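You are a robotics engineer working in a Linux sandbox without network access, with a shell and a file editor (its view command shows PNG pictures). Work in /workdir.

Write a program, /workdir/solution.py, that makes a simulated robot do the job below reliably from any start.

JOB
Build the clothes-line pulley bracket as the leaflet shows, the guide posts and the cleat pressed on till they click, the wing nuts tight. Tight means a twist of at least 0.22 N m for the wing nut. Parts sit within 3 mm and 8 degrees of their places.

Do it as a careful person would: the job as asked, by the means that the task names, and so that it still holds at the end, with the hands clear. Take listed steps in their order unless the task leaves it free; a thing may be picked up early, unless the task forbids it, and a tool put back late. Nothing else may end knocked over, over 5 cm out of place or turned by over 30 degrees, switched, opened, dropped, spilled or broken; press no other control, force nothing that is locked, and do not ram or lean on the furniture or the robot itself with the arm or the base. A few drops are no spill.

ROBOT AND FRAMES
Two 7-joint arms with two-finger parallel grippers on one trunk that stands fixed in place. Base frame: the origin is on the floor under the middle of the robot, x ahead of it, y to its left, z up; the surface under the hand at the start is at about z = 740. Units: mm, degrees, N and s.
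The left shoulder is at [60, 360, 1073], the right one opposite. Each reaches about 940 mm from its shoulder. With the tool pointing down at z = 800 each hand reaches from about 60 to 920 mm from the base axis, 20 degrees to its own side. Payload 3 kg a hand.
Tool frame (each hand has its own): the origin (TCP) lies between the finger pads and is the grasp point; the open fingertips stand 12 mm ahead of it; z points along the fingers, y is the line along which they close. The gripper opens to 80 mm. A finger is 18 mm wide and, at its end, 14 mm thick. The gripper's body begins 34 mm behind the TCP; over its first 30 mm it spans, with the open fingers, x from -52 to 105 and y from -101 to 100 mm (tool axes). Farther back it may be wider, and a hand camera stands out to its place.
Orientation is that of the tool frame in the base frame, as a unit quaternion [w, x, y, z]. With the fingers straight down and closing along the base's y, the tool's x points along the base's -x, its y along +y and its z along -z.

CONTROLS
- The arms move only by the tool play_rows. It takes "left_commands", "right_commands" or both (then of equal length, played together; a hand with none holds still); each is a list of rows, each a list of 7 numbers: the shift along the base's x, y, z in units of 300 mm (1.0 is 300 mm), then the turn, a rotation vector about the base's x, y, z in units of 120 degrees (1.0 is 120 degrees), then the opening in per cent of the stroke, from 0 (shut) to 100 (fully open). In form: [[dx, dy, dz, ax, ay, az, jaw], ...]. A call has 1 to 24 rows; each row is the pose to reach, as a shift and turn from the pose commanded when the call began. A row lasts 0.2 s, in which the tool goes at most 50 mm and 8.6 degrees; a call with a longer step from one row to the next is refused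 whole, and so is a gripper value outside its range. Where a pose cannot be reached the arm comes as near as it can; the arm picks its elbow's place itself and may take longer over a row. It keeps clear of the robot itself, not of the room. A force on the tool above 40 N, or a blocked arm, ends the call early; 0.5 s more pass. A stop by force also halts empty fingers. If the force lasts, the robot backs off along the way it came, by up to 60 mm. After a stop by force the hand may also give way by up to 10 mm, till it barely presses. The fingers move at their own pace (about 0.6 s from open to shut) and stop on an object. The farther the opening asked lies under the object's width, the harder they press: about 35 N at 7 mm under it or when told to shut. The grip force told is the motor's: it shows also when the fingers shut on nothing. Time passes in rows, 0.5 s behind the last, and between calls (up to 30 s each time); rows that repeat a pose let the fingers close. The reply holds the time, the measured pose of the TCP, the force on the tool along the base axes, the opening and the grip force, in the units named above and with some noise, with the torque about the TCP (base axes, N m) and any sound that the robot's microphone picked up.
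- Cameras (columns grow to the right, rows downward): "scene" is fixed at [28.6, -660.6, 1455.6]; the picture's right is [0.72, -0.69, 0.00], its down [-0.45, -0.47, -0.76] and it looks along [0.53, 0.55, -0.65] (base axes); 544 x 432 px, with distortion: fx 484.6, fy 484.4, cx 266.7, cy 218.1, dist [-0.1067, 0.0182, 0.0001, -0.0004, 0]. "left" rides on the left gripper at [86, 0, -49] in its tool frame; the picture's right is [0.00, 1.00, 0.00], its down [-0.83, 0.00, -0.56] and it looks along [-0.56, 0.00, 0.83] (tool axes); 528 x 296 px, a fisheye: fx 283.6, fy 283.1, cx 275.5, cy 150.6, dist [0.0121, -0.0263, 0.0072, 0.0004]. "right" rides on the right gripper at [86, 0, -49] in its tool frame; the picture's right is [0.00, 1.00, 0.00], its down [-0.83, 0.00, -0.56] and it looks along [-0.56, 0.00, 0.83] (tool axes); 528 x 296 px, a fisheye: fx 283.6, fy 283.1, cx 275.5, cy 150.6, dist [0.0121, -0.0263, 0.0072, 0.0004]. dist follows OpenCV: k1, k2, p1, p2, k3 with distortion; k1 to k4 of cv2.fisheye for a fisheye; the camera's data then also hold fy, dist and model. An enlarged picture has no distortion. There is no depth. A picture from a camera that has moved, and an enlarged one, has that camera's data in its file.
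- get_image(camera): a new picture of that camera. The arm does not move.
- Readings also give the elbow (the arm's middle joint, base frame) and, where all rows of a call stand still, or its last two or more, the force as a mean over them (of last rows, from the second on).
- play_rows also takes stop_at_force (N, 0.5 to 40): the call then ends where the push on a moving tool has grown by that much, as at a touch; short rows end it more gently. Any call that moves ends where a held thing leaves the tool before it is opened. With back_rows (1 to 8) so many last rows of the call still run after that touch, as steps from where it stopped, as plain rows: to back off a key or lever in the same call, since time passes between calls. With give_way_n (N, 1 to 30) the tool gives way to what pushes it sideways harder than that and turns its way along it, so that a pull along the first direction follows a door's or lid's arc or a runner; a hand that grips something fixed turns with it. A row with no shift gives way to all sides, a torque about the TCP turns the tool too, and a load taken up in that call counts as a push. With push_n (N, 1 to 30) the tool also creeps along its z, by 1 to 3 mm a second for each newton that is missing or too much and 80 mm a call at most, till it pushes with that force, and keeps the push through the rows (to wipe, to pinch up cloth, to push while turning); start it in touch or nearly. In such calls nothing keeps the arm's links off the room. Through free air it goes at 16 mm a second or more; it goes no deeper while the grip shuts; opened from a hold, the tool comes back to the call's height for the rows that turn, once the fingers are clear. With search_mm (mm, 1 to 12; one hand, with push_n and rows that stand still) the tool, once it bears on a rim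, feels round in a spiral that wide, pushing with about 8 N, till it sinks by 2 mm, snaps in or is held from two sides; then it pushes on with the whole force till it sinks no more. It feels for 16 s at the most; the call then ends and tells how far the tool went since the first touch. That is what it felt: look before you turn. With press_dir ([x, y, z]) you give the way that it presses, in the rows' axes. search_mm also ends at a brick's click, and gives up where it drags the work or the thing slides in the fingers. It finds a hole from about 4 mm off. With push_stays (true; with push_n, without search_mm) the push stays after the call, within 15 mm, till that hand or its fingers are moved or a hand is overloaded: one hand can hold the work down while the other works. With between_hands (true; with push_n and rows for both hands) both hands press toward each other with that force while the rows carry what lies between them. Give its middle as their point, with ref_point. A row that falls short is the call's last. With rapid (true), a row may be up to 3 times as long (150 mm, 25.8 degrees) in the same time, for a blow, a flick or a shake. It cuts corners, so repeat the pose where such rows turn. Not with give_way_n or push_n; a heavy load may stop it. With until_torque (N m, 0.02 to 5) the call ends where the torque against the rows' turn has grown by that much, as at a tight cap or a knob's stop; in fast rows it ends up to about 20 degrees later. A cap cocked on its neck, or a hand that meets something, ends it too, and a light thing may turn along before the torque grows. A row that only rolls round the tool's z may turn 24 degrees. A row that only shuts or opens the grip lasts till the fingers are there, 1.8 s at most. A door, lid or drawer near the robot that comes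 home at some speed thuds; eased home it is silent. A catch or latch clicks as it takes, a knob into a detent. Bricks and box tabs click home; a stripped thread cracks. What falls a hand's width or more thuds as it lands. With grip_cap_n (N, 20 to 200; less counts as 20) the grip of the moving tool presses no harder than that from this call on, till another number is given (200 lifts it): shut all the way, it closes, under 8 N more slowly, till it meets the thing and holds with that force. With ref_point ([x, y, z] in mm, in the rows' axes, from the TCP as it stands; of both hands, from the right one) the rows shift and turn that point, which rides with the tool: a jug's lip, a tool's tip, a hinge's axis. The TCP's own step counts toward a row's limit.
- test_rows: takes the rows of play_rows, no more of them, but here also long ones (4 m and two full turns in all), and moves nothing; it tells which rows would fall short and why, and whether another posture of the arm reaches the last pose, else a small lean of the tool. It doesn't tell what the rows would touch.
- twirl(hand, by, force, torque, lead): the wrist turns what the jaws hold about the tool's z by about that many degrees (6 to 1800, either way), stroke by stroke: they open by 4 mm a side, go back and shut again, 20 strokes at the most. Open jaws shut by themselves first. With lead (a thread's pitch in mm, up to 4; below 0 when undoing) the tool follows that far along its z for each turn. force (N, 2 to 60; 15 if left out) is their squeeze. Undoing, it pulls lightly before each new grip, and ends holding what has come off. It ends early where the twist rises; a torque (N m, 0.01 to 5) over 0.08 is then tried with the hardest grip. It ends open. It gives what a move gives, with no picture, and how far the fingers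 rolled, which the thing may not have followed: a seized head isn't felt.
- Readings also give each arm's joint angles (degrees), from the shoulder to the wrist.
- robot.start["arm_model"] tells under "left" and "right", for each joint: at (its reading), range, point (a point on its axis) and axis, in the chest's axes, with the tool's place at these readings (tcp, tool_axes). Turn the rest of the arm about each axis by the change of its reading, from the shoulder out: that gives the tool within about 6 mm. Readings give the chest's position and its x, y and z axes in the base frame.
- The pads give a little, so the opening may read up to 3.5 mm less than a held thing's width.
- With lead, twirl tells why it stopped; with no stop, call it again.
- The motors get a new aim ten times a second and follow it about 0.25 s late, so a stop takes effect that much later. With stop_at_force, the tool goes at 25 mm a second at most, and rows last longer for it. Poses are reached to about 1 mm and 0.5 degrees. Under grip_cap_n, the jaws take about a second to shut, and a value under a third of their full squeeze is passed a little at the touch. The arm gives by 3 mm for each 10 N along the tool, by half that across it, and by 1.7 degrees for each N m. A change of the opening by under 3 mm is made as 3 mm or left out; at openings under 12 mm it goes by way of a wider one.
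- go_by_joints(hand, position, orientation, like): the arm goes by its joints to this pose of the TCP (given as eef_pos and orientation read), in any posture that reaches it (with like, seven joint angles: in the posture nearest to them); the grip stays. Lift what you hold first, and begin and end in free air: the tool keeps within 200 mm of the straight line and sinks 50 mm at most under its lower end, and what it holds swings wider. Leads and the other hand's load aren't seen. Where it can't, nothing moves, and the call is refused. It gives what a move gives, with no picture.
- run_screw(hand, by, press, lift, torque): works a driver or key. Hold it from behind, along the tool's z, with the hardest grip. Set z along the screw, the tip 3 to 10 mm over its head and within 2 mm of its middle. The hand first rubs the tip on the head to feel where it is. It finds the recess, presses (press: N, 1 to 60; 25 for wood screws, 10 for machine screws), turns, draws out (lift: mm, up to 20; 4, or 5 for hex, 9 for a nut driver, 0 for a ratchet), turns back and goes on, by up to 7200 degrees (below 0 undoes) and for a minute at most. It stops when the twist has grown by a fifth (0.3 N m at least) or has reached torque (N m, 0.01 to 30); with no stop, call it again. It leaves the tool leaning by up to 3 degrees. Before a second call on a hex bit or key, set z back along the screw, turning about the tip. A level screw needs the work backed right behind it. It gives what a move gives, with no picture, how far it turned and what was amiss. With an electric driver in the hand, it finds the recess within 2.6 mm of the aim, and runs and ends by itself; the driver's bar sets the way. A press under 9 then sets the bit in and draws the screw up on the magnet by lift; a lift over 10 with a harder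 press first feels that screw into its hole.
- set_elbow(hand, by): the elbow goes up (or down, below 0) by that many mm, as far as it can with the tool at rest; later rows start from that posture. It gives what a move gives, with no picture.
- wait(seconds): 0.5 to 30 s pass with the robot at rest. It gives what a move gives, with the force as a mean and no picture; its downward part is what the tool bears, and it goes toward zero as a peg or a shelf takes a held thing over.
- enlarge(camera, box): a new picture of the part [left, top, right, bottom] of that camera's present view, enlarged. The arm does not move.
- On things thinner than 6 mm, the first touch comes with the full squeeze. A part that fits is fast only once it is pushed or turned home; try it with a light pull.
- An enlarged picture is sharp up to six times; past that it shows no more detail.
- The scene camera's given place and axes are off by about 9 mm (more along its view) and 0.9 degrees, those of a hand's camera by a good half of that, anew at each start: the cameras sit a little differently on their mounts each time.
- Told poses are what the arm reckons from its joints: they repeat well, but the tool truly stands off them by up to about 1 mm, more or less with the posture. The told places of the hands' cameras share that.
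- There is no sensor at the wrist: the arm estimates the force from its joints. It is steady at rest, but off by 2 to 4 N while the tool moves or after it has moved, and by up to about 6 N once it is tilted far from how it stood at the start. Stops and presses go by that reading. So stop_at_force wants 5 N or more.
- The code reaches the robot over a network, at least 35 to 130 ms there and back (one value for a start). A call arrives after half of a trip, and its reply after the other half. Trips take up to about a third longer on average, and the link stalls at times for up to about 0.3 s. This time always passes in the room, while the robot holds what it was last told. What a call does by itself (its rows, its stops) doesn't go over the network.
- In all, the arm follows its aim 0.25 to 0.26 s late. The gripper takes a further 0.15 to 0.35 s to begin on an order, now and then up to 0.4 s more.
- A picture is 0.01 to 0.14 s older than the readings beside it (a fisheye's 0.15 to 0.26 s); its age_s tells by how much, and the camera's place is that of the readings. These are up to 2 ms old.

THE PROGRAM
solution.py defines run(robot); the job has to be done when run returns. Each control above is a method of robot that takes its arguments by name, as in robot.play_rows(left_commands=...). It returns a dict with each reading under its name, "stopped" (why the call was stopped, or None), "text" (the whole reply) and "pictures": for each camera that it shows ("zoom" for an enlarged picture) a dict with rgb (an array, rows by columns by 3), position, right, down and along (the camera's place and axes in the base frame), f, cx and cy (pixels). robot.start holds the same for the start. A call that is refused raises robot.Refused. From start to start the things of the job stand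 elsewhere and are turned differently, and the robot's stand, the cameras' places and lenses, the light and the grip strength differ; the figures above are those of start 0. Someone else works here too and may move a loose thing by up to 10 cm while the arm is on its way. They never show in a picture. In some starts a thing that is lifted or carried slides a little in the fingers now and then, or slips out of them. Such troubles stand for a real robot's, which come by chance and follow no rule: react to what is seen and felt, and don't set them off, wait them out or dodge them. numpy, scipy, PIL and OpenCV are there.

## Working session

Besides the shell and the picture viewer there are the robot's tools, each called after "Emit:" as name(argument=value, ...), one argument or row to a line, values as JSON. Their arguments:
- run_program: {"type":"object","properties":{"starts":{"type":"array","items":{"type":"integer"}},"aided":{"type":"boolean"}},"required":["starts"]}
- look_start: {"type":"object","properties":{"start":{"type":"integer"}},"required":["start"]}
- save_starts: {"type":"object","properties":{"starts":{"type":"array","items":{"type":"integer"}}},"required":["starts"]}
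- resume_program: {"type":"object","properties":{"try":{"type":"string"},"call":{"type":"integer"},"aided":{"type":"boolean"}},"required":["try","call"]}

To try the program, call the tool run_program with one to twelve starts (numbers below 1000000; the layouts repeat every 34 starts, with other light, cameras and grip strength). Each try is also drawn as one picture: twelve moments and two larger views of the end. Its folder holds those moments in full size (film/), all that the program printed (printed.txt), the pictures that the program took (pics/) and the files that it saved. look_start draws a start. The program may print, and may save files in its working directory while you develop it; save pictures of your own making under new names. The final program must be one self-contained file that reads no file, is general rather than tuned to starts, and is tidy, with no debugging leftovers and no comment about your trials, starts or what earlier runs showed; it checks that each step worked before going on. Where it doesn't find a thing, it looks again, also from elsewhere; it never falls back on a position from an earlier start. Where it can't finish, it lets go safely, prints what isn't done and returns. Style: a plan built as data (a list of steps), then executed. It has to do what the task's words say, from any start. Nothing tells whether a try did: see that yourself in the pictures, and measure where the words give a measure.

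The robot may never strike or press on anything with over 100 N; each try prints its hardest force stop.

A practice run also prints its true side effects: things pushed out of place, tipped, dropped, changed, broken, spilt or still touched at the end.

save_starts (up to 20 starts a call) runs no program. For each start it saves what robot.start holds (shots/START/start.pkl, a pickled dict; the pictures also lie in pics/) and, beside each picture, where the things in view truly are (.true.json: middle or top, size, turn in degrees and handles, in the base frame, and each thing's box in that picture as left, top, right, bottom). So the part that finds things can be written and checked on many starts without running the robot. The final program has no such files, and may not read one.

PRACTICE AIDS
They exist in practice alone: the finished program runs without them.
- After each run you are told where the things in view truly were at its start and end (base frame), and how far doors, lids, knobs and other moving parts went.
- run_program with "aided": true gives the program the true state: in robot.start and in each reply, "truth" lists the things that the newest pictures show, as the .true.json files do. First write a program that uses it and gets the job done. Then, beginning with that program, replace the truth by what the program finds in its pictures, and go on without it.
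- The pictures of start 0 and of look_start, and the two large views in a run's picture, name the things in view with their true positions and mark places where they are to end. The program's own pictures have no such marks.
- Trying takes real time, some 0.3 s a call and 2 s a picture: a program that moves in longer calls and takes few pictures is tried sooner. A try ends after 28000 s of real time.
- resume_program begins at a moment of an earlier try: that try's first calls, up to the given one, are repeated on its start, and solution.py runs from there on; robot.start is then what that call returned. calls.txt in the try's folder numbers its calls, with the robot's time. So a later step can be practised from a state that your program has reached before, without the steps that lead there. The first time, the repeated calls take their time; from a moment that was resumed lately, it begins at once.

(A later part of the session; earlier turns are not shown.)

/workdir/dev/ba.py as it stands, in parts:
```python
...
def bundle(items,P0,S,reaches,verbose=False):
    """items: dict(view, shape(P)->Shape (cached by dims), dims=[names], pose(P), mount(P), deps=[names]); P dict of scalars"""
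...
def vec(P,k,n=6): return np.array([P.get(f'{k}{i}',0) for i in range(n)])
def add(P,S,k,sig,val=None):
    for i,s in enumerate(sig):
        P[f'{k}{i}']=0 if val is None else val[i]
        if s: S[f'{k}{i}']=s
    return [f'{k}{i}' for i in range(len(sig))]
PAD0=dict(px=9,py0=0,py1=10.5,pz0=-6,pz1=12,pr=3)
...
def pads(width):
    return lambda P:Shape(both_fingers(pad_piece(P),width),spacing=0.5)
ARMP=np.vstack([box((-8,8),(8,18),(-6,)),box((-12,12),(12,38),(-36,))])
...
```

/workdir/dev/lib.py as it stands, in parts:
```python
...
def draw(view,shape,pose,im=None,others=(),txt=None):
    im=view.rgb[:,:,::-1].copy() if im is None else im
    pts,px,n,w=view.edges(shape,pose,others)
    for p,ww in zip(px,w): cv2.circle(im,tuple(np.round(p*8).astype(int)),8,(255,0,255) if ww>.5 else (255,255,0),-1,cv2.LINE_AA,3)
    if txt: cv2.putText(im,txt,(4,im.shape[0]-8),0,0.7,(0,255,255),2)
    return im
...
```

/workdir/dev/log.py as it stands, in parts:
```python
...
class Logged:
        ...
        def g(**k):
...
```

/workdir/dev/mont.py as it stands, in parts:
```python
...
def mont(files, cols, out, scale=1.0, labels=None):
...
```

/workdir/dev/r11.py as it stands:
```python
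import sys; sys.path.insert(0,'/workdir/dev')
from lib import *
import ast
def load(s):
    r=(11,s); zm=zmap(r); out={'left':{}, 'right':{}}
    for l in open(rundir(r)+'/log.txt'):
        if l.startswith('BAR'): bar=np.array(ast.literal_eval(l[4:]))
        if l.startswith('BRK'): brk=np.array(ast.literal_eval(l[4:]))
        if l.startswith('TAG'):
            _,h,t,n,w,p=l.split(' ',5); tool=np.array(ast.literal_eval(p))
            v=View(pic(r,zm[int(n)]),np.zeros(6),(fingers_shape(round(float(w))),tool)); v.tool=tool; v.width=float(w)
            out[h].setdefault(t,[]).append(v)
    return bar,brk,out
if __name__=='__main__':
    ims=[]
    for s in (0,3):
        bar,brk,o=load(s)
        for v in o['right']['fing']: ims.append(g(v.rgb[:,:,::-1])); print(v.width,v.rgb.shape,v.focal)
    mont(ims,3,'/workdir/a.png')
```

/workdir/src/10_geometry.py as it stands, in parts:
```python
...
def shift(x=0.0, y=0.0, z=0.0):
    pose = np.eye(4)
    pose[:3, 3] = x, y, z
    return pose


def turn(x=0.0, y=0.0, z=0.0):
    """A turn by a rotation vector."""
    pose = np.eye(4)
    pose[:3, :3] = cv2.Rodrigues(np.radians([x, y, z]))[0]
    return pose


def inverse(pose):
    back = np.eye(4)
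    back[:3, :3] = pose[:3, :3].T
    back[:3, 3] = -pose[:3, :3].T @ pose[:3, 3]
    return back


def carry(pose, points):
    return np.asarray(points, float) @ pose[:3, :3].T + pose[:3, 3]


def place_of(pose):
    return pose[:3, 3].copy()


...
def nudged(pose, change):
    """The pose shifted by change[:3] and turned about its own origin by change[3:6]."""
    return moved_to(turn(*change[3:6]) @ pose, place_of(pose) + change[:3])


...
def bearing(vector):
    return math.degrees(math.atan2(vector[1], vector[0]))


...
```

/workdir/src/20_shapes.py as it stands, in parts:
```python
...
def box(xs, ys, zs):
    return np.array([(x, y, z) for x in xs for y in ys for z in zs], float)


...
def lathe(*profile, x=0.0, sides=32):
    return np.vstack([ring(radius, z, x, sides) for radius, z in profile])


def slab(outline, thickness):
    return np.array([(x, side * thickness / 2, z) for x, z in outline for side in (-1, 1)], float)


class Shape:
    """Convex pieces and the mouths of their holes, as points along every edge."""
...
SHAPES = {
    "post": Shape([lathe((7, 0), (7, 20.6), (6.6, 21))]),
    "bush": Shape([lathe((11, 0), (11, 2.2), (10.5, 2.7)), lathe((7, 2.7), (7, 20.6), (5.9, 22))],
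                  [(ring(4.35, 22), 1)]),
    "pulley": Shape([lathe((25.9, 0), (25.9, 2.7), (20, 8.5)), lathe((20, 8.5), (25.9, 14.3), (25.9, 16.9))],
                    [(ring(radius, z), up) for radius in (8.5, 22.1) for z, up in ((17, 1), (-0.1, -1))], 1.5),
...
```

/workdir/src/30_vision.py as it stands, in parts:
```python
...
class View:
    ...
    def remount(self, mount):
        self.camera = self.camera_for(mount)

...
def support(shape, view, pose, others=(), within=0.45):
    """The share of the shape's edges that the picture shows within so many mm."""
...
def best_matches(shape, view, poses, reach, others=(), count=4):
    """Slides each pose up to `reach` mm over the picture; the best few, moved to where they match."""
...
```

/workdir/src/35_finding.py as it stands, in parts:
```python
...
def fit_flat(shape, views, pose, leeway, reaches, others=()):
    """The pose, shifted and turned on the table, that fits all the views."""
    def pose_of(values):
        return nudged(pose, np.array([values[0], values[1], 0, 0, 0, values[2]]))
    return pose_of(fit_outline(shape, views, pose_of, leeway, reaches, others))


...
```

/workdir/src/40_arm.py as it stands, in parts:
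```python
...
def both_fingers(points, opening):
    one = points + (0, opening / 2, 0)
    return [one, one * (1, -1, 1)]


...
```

View /workdir/a.png

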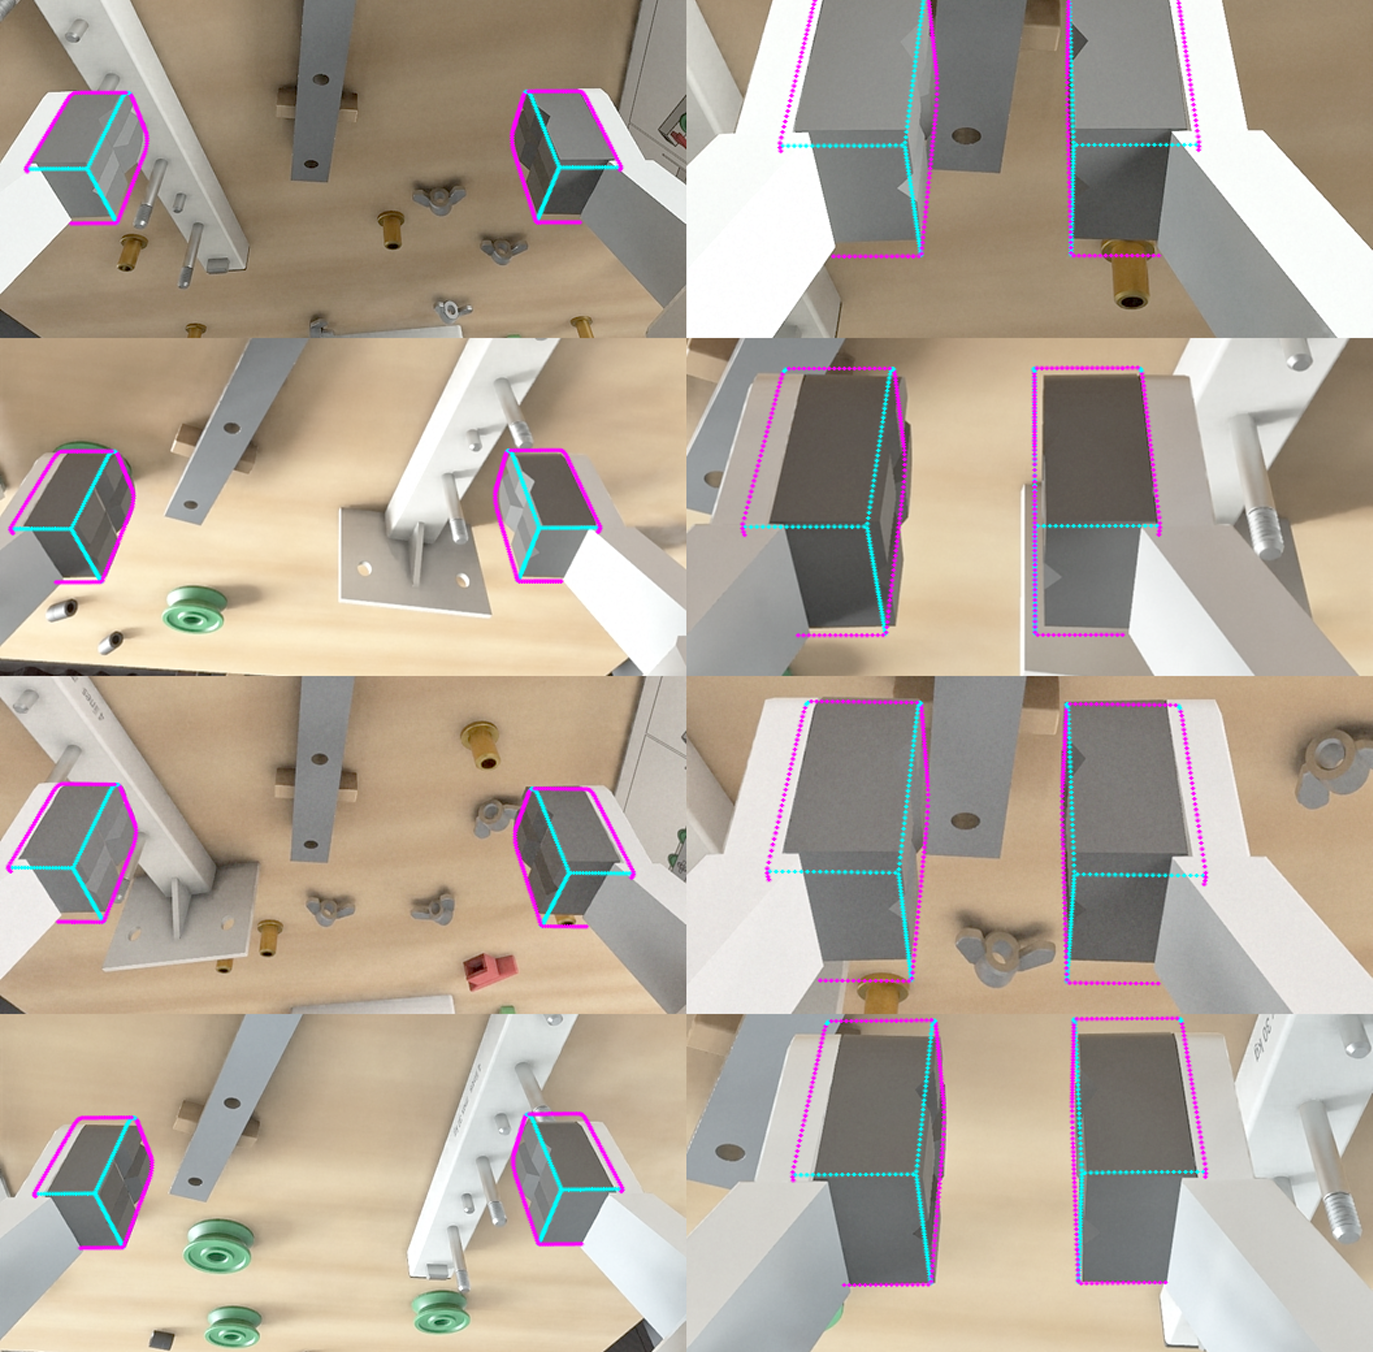

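```bash
cd /workdir/dev && cat > ba2.py <<'E'
from ba import *
CAL=pickle.load(open('cal11.pkl','rb'))
P={};S={};items=[];cur={}
for k,v in PAD0.items(): P[k]=v; S[k]=1
S['pz1']=0.01; S['py0']=0.01
D={}
BAR=lambda P:SHAPES['bar']
for s in (0,2,3,12,15):
    bar,brk,o=load(s); D[s]=o
    for h in o:
        m,b=CAL[s,h]; k=f'{s}{h}'
        dm=add(P,S,k+'m',[5,5,5,.6,.6,.6]); cur.update(zip(dm,m))
        db=add(P,S,k+'b',[5,5,1,0,0,2])
        for i,v in enumerate(o[h]['bar']):
            dn=add(P,S,k+f'n{i}_',[.03,.03,.03,0.01,0.01,0.01])
            items.append(dict(view=v,shape=BAR,dims=[],deps=dm+db+dn,mount=lambda P,k=k:vec(P,k+'m'),w=.1,
                pose=lambda P,k=k,i=i,b=b,v=v:nudged(v.tool,vec(P,k+f'n{i}_')*10)@inverse(v.tool)@nudged(b,vec(P,k+'b'))))
        for v in o[h]['fing']:
            v.fingers=(Shape(both_fingers(ARMP,v.width),spacing=50),v.tool)
            items.append(dict(view=v,shape=pads(v.width),dims=list(PAD0),deps=dm,mount=lambda P,k=k:vec(P,k+'m'),pose=lambda P,v=v:v.tool))
Q=bundle(items,dict(prior=P,cur={**P,**cur}),S,(2.5,2,1.5,1,.6,.4,.3,.3))
print({k:round(Q[k],2) for k in PAD0})
ims=[]
for s in D:
    for h in D[s]:
        k=f'{s}{h}'; print(k,vec(Q,k+'m'),'bar',vec(Q,k+'b'),[round(support(pads(v.width)(Q),v,v.tool,within=.25),2) for v in D[s][h]['fing']],np.array([vec(Q,k+f'n{i}_')*10 for i in range(5)]).std(0))
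        for v in D[s][h]['fing'][::2] if s in (0,3) else []:
            ims.append(draw(v,pads(v.width)(Q),v.tool,g(v.rgb[:,:,::-1]))[130:390])
mont(ims,2,'/workdir/a.png',1.3); pickle.dump(Q,open('Q11.pkl','wb'))
E
time python3 ba2.py
```

```text
{'px': np.float64(8.72), 'py0': np.float64(-0.0), 'py1': np.float64(9.46), 'pz0': np.float64(-5.49), 'pz1': np.float64(12.0), 'pr': np.float64(4.41)}
0left [ 4.86  7.35 -1.51  0.24  0.07  0.34] bar [0.07 0.32 0.1  0.   0.   0.08] [0.84, 0.85, 0.9] [0.18 0.12 0.03 0.03 0.05 0.02]
0right [ 5.79  3.14 -3.26  0.35  0.2  -0.14] bar [-0.05 -0.68  0.15  0.    0.    0.33] [0.87, 0.88, 0.9] [0.18 0.11 0.09 0.03 0.05 0.02]
2left [-4.92 -0.11  8.43  0.32 -0.2  -0.13] bar [ 0.06 -0.86 -0.36  0.    0.    0.25] [0.77, 0.84, 0.9] [0.23 0.04 0.09 0.01 0.06 0.02]
2right [ -1.08  -0.86 -10.21   0.05   0.03  -0.03] bar [ 0.12 -0.12 -0.28  0.    0.   -0.16] [0.83, 0.79, 0.87] [0.09 0.08 0.06 0.02 0.02 0.02]
3left [ 3.24  3.    0.07 -0.13  0.16 -0.41] bar [-0.19  0.19  0.2   0.    0.   -0.13] [0.81, 0.84, 0.9] [0.16 0.03 0.05 0.01 0.04 0.02]
3right [ 2.65  3.14 -3.62  0.2   0.39  0.29] bar [-0.08  0.66 -0.35  0.    0.    0.32] [0.86, 0.88, 0.92] [0.26 0.09 0.1  0.03 0.07 0.02]
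12left [ 0.2   5.15  7.47 -0.35  0.35  0.3 ] bar [-0.03  0.53 -0.15  0.    0.   -0.16] [0.87, 0.85, 0.87] [0.16 0.04 0.04 0.01 0.04 0.02]
12right [-0.48  2.49 -8.57 -0.2  -0.02  0.35] bar [-0.14  0.06 -0.74  0.    0.    0.41] [0.83, 0.87, 0.91] [0.2  0.08 0.1  0.02 0.06 0.02]
15left [-2.99  1.4  -1.91 -0.35  0.2   0.11] bar [-0.24  0.21  0.51  0.    0.   -0.13] [0.87, 0.86, 0.86] [0.1  0.05 0.04 0.01 0.02 0.02]
15right [ 1.67 -2.12  4.73 -0.4   0.35 -0.1 ] bar [-0.23 -0.32 -0.23  0.    0.    0.13] [0.82, 0.88, 0.85] [0.13 0.04 0.04 0.01 0.03 0.02]
real	0m23.481s
user	0m26.324s
sys	0m1.487s
```

View /workdir/a.png

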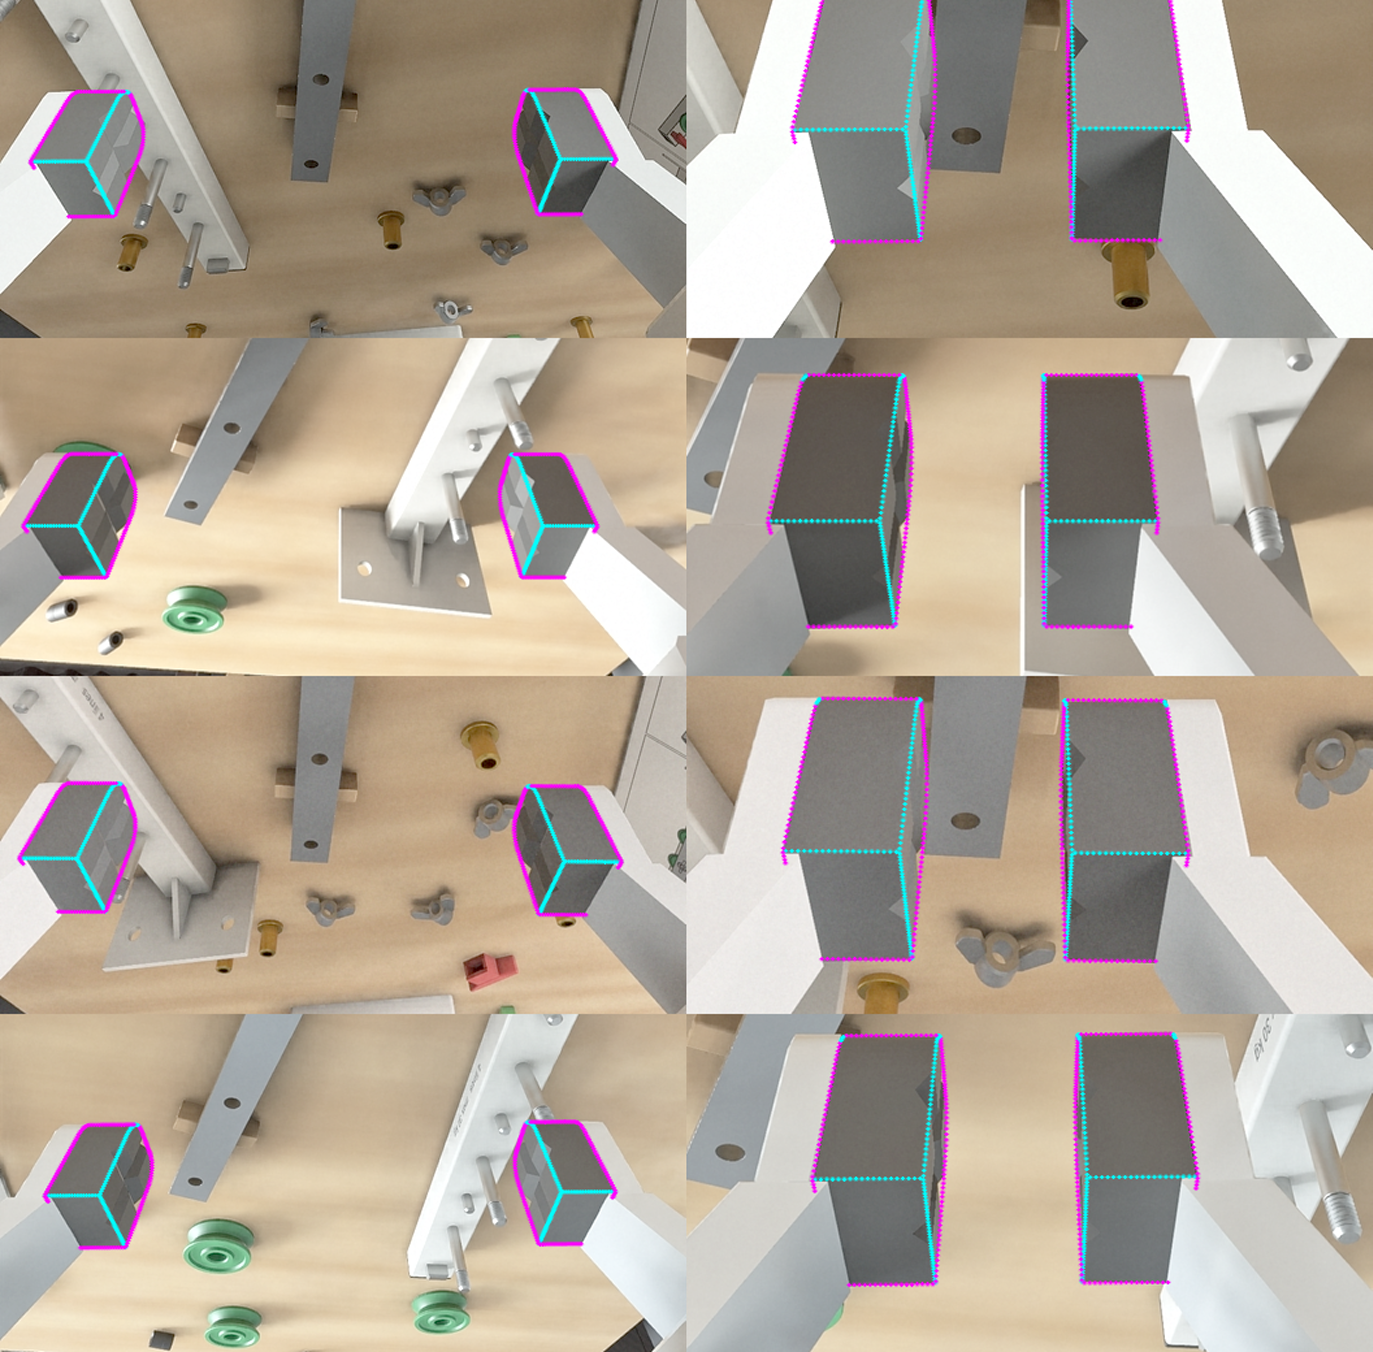

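```bash
cd /workdir/dev && cat > ba3.py <<'E'
from ba import *
Q=pickle.load(open('Q11.pkl','rb'))
B0=dict(deck=20,peg=30.5,stud=61.2,tong=29,hw=17.5,rp=3.4,rs=3.9,cp=.9,cs=1.1,cz=1.3,tx=176,tw=3.6,ty=8,pitch=40,ch=.7)
def BRK(P):
    D,hw,c=P['deck'],P['hw'],P['ch']
    return Shape([
        np.vstack([box((-195, 195), (-hw, hw), (c, D - c)), box((-195, 195), (-hw+c, hw-c), (0, D))]),
        box((195, 198), (-17, 17), (0.5, D - 0.5)),
        box((-200, -195), (-50, 50), (0, 62)),
        slab([(-195, D), (-172, D), (-195, 47)], 4),
        shift(P['tx'])[:3, 3] + slab([(P['tw'], D), (P['tw'], P['tong']-2), (P['tw']-1.1, P['tong']), (1.1-P['tw'], P['tong']), (-P['tw'], P['tong']-2),(-P['tw'], D)], 2*P['ty']),
        *[lathe((P['rp'], D), (P['rp'], P['peg'] - 1), (P['rp']-P['cp'], P['peg']), x=x*P['pitch'], sides=16) for x in (-2,0,2)],
        *[lathe((P['rs'], D), (P['rs'], P['stud'] - P['cz']), (P['rs']-P['cs'], P['stud']), x=x*P['pitch'], sides=16) for x in (-3,-1,1,3)],
    ], spacing=1.0)
if __name__=='__main__':
    P=dict(B0);S={k:.7 for k in B0};items=[];D={}
    sh=BRK(B0)
    for s in (0,2,3,12,15):
        bar,brk,o=load(s); D[s]=o
        for h in o:
            k=f'{s}{h}'; m=vec(Q,k+'m'); vs=o[h]['brk']+o[h]['low']; o[h]['all']=vs
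            for v in vs: v.remount(m)
            b=best_matches(sh,vs[0],[brk@turn(z=a) for a in(-2,0,2)],25,count=1)[0]; b=fit_flat(sh,vs,b,(4,4,2),(3,2,1,.5))
            o[h]['b']=b
            for i,v in enumerate(vs):
                dn=add(P,S,k+f'n{i}_',[1,1,1,.1,.1,.3])
                items.append(dict(view=v,shape=BRK,dims=list(B0),deps=dn,mount=lambda P,m=m:m,pose=lambda P,k=k,i=i,b=b:nudged(b,vec(P,k+f'n{i}_'))))
    R=bundle(items,dict(prior=P,cur=P),S,(1.5,1,.6,.4,.3,.3))
    print({k:round(float(R[k]),2) for k in B0}); ims=[]
    for s in D:
        for h in D[s]:
            k=f'{s}{h}'; o=D[s][h]; ps=[nudged(o['b'],vec(R,k+f'n{i}_')) for i in range(6)]
            x=40*np.sign(o['b'][1,0])*(1 if h=='left' else -1)
            pts=np.array([carry(p,(x,0,61)) for p in ps]); print(k,place_of(o['b']),round(bearing(o['b'][:3,0]),2),'z',pts[:,2]-801,'spread',np.ptp(pts,axis=0), 'low-high',(pts[3:]-pts[:3]).mean(0))
            if s in(0,12): ims+=[draw(o['all'][i],BRK(R),ps[i],g(o['all'][i].rgb[:,:,::-1])) for i in (1,3)]
    mont(ims,4,'/workdir/a.png',.85)
E
time python3 ba3.py; grep -h -i -o "'name': '[a-z -]*bracket[^}]*" /workdir/runs/008_start{0,2,3,12,15}/printed.txt | cut -c1-160
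```

```text
{'deck': 19.18, 'peg': 30.32, 'stud': 60.63, 'tong': 28.78, 'hw': 17.51, 'rp': 3.49, 'rs': 3.95, 'cp': 1.0, 'cs': 0.91, 'cz': 1.4, 'tx': 176.14, 'tw': 3.47, 'ty': 7.98, 'pitch': 40.06, 'ch': 0.91}
0left [490.89 -13.96 740.  ] -93.09 z [-0.56 -0.81 -1.05  0.19 -0.2  -0.41] spread [0.88 1.22 1.25] low-high [ 0.07 -0.01  0.67]
0right [492.02 -14.57 740.  ] -93.08 z [ 0.27  0.03 -0.59  0.92  0.21  0.06] spread [1.09 0.9  1.51] low-high [0.27 0.09 0.49]
2left [541.57 -72.75 740.  ] -87.33 z [-0.22 -0.2  -0.06 -0.52  0.27  0.12] spread [0.97 1.3  0.79] low-high [-0.27  0.11  0.12]
2right [540.79 -74.04 740.  ] -87.42 z [-0.73 -0.92 -0.72  0.16 -0.66 -1.41] spread [0.21 0.7  1.58] low-high [ 0.   -0.4   0.15]
3left [474.63 139.12 740.  ] 93.65 z [ 0.59  0.29  0.06 -0.16  0.61  0.43] spread [0.77 0.45 0.76] low-high [-0.25  0.14 -0.02]
3right [474.73 139.94 740.  ] 93.82 z [-0.63 -0.81 -0.26  0.51 -0.13 -0.06] spread [1.1  0.62 1.32] low-high [ 0.14 -0.12  0.67]
12left [590.75 -31.23 740.  ] -93.91 z [0.44 0.62 0.36 1.03 0.64 0.41] spread [1.4  1.34 0.67] low-high [-0.12  0.09  0.22]
12right [590.16 -32.16 740.  ] -94.06 z [-0.6  -1.16 -1.42 -0.35 -0.46 -0.88] spread [2.19 0.8  1.08] low-high [0.07 0.19 0.5 ]
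15left [420.44  69.23 740.  ] 77.0 z [0.55 0.48 0.45 0.84 0.68 0.45] spread [0.52 0.88 0.39] low-high [-0.09 -0.33  0.16]
15right [419.77  70.81 740.  ] 77.02 z [ 0.08  0.25  0.59  0.69 -0.09  0.54] spread [0.46 0.94 0.78] low-high [-0.29 -0.22  0.07]
'name': 'pulley bracket arm', 'centre': [492.0, -14.0, 771.0], 'size': [398.0, 100.0, 62.0], 'yaw': -93.0, 'tilt': 0, 'foot_top_z': [740.0, 802.0]
'name': 'pulley bracket arm', 'centre': [541.0, -72.0, 771.0], 'size': [398.0, 100.0, 62.0], 'yaw': -87.0, 'tilt': 0, 'foot_top_z': [740.0, 802.0]
'name': 'pulley bracket arm', 'centre': [475.0, 138.0, 771.0], 'size': [398.0, 100.0, 62.0], 'yaw': 94.0, 'tilt': 0, 'foot_top_z': [740.0, 802.0]
'name': 'pulley bracket arm', 'centre': [591.0, -31.0, 771.0], 'size': [398.0, 100.0, 62.0], 'yaw': -94.0, 'tilt': 0, 'foot_top_z': [740.0, 802.0]
'name': 'pulley bracket arm', 'centre': [420.0, 70.0, 771.0], 'size': [398.0, 100.0, 62.0], 'yaw': 77.0, 'tilt': 0, 'foot_top_z': [740.0, 802.0]
real	0m22.035s
user	0m31.217s
sys	0m1.541s
```

View /workdir/a.png

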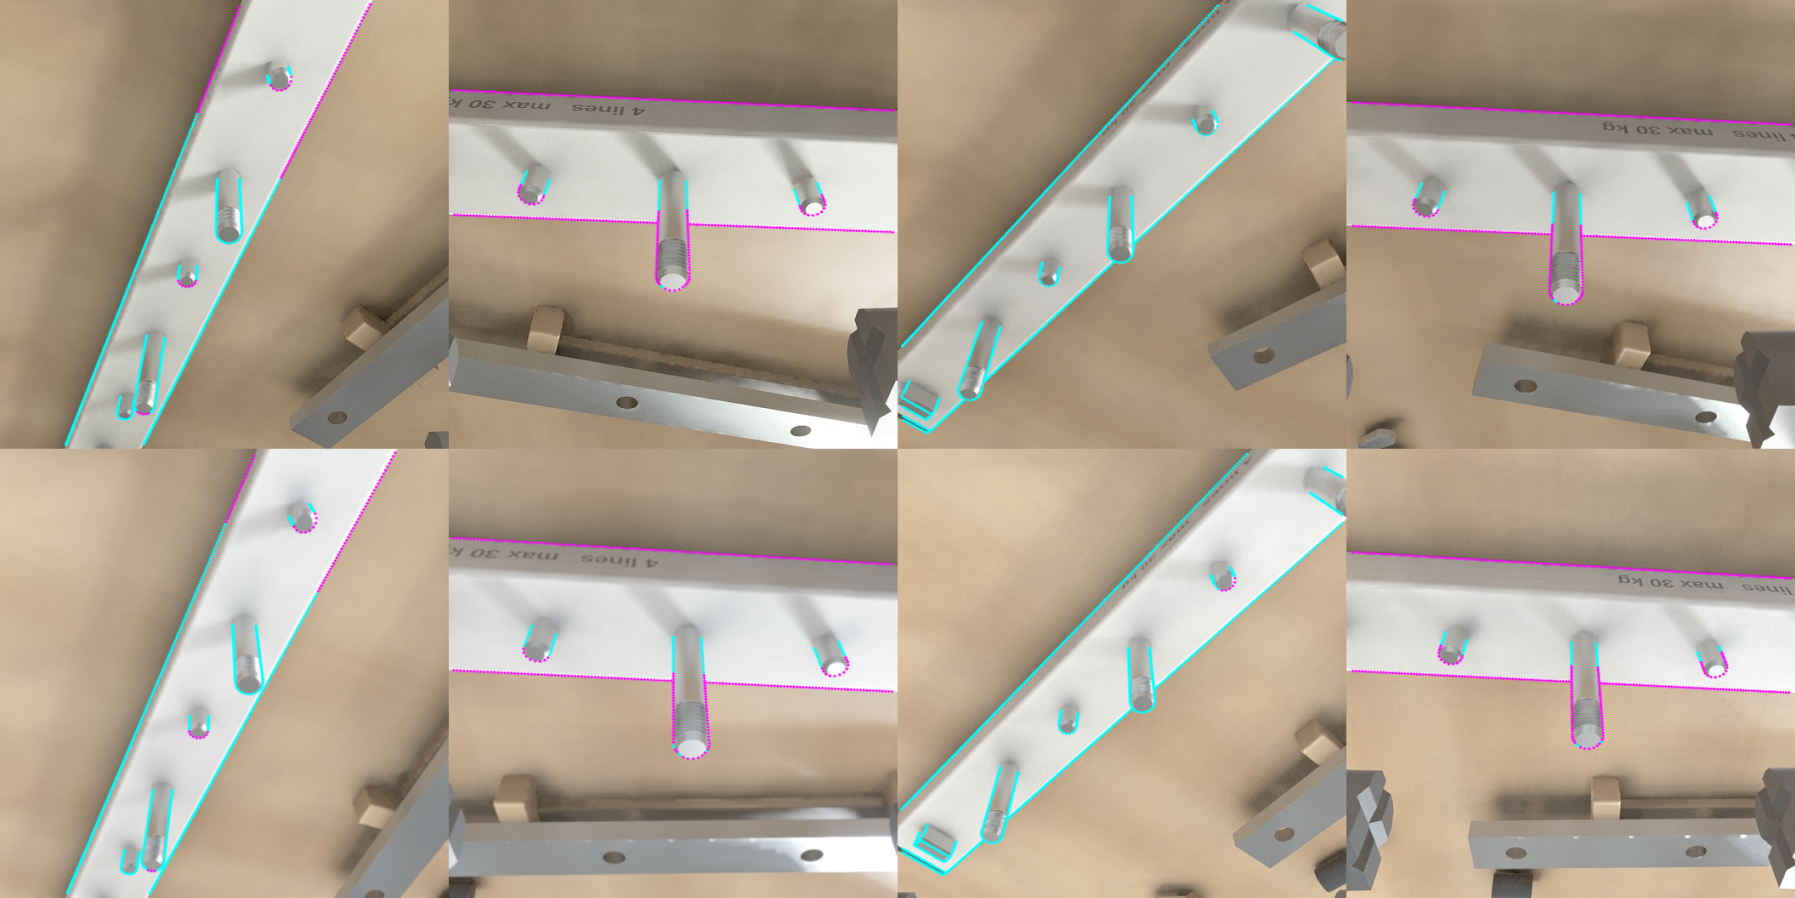

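```bash
cd /workdir/dev && python3 - <<'E'
s=open('ba3.py').read()
s=s.replace("np.vstack([box((-195, 195), (-hw, hw), (c, D - c)), box((-195, 195), (-hw+c, hw-c), (0, D))]),","np.vstack([box((-195, 195), (-(hw-c+c*math.cos(a)), hw-c+c*math.cos(a)), (c-c*math.sin(a), D-c+c*math.sin(a))) for a in np.radians([0,22.5,45,67.5,90])]),").replace("ch=.7","ch=2.5")
s=s.replace("if s in(0,12): ims+=[draw(o['all'][i],BRK(R),ps[i],g(o['all'][i].rgb[:,:,::-1])) for i in (1,3)]","if s in(3,) and h=='left': ims+=[draw(o['all'][i],BRK(R),ps[i],o['all'][i].rgb[:,:,::-1].copy()) for i in (3,4)]").replace("mont(ims,4,'/workdir/a.png',.85)","mont(ims,2,'/workdir/a.png',1.5)")
open('ba3.py','w').write(s)
E
python3 ba3.py
```

```text
{'deck': 19.35, 'peg': 30.42, 'stud': 60.75, 'tong': 28.84, 'hw': 17.6, 'rp': 3.49, 'rs': 3.95, 'cp': 1.05, 'cs': 0.94, 'cz': 1.46, 'tx': 176.15, 'tw': 3.47, 'ty': 7.99, 'pitch': 40.05, 'ch': 1.59}
0left [490.84 -13.97 740.  ] -93.07 z [-0.46 -0.95 -1.17  0.04 -0.29 -0.5 ] spread [0.89 1.37 1.21] low-high [0.1  0.   0.61]
0right [492.06 -14.45 740.  ] -93.02 z [ 0.36  0.05 -0.69  0.75  0.23 -0.02] spread [1.13 0.9  1.44] low-high [0.3  0.11 0.41]
2left [541.57 -72.74 740.  ] -87.34 z [-0.12 -0.35 -0.26 -0.69  0.17  0.  ] spread [0.92 1.44 0.86] low-high [-0.24  0.12  0.07]
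2right [540.72 -74.06 740.  ] -87.39 z [-0.65 -0.89 -0.81 -0.02 -0.64 -1.47] spread [0.2  0.67 1.45] low-high [ 0.03 -0.4   0.07]
3left [474.79 139.09 740.  ] 93.71 z [ 0.68  0.13  0.09 -0.34  0.49  0.41] spread [0.74 0.48 1.02] low-high [-0.21  0.14 -0.11]
3right [474.67 139.93 740.  ] 93.78 z [-0.54 -0.77 -0.29  0.31 -0.11 -0.06] spread [1.05 0.55 1.08] low-high [ 0.17 -0.11  0.58]
12left [590.68 -31.24 740.  ] -93.83 z [0.54 0.54 0.18 0.85 0.62 0.29] spread [1.38 1.26 0.67] low-high [-0.09  0.1   0.16]
12right [590.32 -32.14 740.  ] -94.15 z [-0.54 -1.18 -1.55 -0.53 -0.48 -0.99] spread [2.13 0.79 1.07] low-high [0.11 0.21 0.42]
15left [420.52  69.22 740.  ] 76.94 z [0.64 0.51 0.4  0.64 0.72 0.49] spread [0.56 0.87 0.33] low-high [-0.07 -0.32  0.1 ]
15right [419.81  70.81 740.  ] 76.99 z [ 0.16  0.31  0.24  0.44 -0.18  0.31] spread [0.47 0.79 0.62] low-high [-0.25 -0.23 -0.05]
```

View /workdir/a.png

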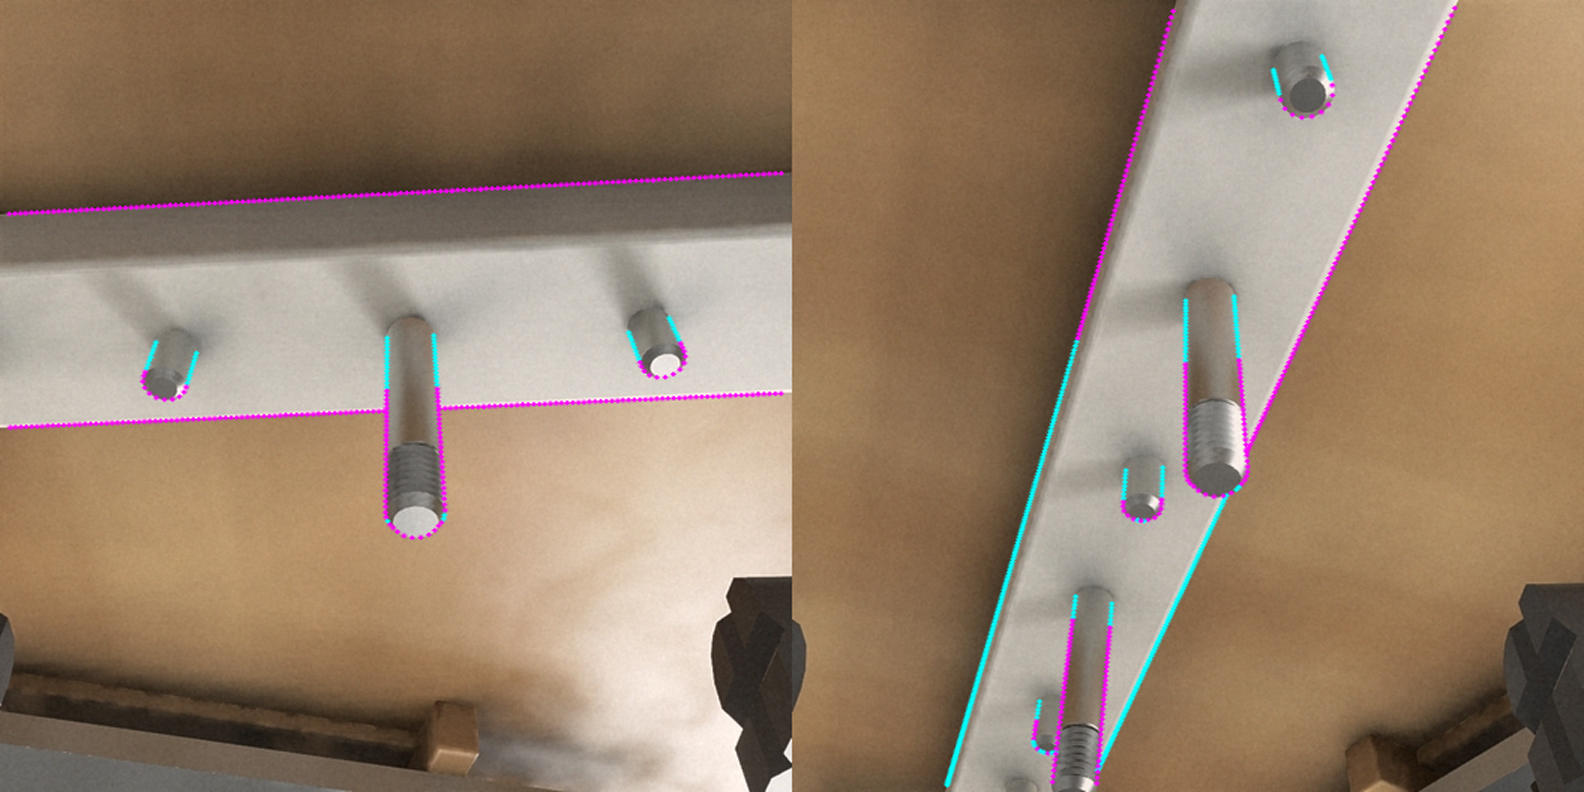

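```bash
cd /workdir && grep -n -E "goal \(" runs/009_start3/log.txt | head -8; grep -E -A9 "^goal \(" runs/009_start3/log.txt | sed -e 's/left joints allow.*//; s/right joints allow.*//' | cut -c1-170 | sed -n '1,44p'
```

```text
101:goal (480.3,60.0,776.5|yaw-134.4 lean180.0 to0)
159:goal (475.4,139.3,776.5|yaw150.1 lean180.0 to0)
199:goal (482.1,21.1,777.0|yaw-135.0 lean180.0 to0)
233:goal (477.2,100.6,777.0|yaw-135.0 lean180.0 to0)
263:goal (481.9,19.5,774.2|yaw120.2 lean180.0 to0)
296:goal (476.8,98.8,774.2|yaw120.0 lean180.0 to0)
goal (480.3,60.0,776.5|yaw-134.4 lean180.0 to0)
   #76 113.0 r play2  p=[480.0, 60.0, 791.3] F=[0.5, 0.7, 2.7] M=-0.17 w=13.0 g=46.7  
   #77 113.9 r play2  p=[480.9, 59.9, 791.6] F=[0.6, 0.8, 2.6] M=-0.04 w=13.0 g=46.8  
   #78 114.9 r play2  p=[480.1, 60.4, 791.7] F=[0.4, 0.7, 2.2] M=-0.04 w=13.0 g=47.1  
   #79 115.9 r play2  p=[480.4, 60.2, 791.6] F=[0.7, -0.1, 1.9] M=0.05 w=13.0 g=47.2  
   #80 117.8 r play7 {'stop_at_force': 7} p=[480.0, 59.7, 778.7] F=[0.3, 0.8, 0.8] M=-0.23 w=13.0 g=46.4 stopped in row 7 (right hand): the force on the tool changed by a
above goal 2.2000000000000455
   #81 118.9 r wait {'seconds': 0.5} p=[480.0, 59.8, 778.7] F=[-0.1, -0.1, 1.0] M=-0.23 w=13.0 g=47.4  
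   #82 121.1 r play8 {'push_n': 15} p=[480.4, 60.2, 778.5] F=[-2.7, -2.7, 13.9] M=-0.16 w=13.0 g=47.2  
above goal 2.0
--
goal (475.4,139.3,776.5|yaw150.1 lean180.0 to0)
   #124 174.9 l play2  p=[475.1, 139.4, 791.2] F=[-0.4, -0.1, 1.4] M=0.37 w=13.1 g=46.5  
   #125 175.9 l play2  p=[476.0, 139.0, 791.8] F=[1.2, 0.5, -1.0] M=0.2 w=13.1 g=47.2  
   #126 176.8 l play2  p=[475.1, 139.7, 791.4] F=[-1.9, -0.5, -0.4] M=0.21 w=13.1 g=46.6  
   #127 177.8 l play2  p=[475.2, 139.8, 791.4] F=[0.3, 0.7, 0.4] M=0.13 w=13.1 g=47.4  
   #128 179.8 l play7 {'stop_at_force': 7} p=[475.4, 139.0, 778.6] F=[0.1, 0.2, 1.3] M=0.3 w=13.1 g=47.5 stopped in row 7 (left hand): the force on the tool changed by as
above goal 2.1000000000000227
   #129 180.9 r wait {'seconds': 0.5} p=[330.1, -520.2, 1080.2] F=[0.0, 0.5, 0.2] M=0.04 w=29.0 g=0.1  
   #130 183.1 l play8 {'push_n': 15} p=[475.6, 138.9, 778.2] F=[-3.3, 2.3, 13.5] M=0.27 w=13.1 g=47.3  
above goal 1.7000000000000455
--
goal (482.1,21.1,777.0|yaw-135.0 lean180.0 to0)
   #154 214.2 r play2  p=[481.8, 20.8, 822.3] F=[-0.5, 1.0, 1.6] M=-0.11 w=12.8 g=46.6  
   #155 215.2 r play2  p=[482.3, 21.1, 823.2] F=[0.0, 0.3, 0.6] M=-0.17 w=12.8 g=46.9  
   #156 216.1 r play2  p=[482.2, 21.0, 823.0] F=[0.0, 0.2, 0.4] M=-0.12 w=12.8 g=46.7  
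   #157 218.4 r play20 {'stop_at_force': 7} p=[482.4, 20.8, 806.4] F=[-0.1, 0.0, 1.0] M=0.07 w=12.8 g=46.7 stopped in row 9 (right hand): the force on the tool changed by
above goal 29.399999999999977
   #158 219.5 r wait {'seconds': 0.5} p=[482.5, 20.8, 806.5] F=[-0.1, 0.0, 1.0] M=0.09 w=12.8 g=47.0  
   #159 zoom right
inhand [-0.87  1.49  0.1   2.04] 0.9077598901231032
   #160 220.7 r play1  p=[482.5, 20.8, 806.5] F=[-0.2, 0.0, 1.2] M=0.09 w=36.8 g=0.0  
--
goal (477.2,100.6,777.0|yaw-135.0 lean180.0 to0)
   #180 242.7 r play2  p=[477.1, 100.6, 822.6] F=[-0.2, -0.6, 1.8] M=-0.2 w=12.8 g=47.4  
   #181 247.2 r play20 {'stop_at_force': 7} p=[477.7, 100.8, 777.5] F=[-0.9, -1.9, 7.3] M=0.1 w=12.8 g=47.0  
above goal 0.5
   #182 248.3 r wait {'seconds': 0.5} p=[477.7, 100.8, 777.5] F=[-0.9, -1.9, 7.3] M=0.12 w=12.8 g=47.1  
   #183 zoom right
inhand [-1.05  0.97  0.02 -0.48] 0.704175274348061
   #184 250.0 r play1  p=[477.7, 100.8, 777.5] F=[0.3, -0.3, 1.9] M=0.14 w=36.8 g=0.0  
   #185 251.2 r play3  p=[477.3, 100.4, 889.6] F=[-1.6, 0.4, 0.6] M=0.04 w=36.8 g=0.1  
   #186 zoom right
--
```

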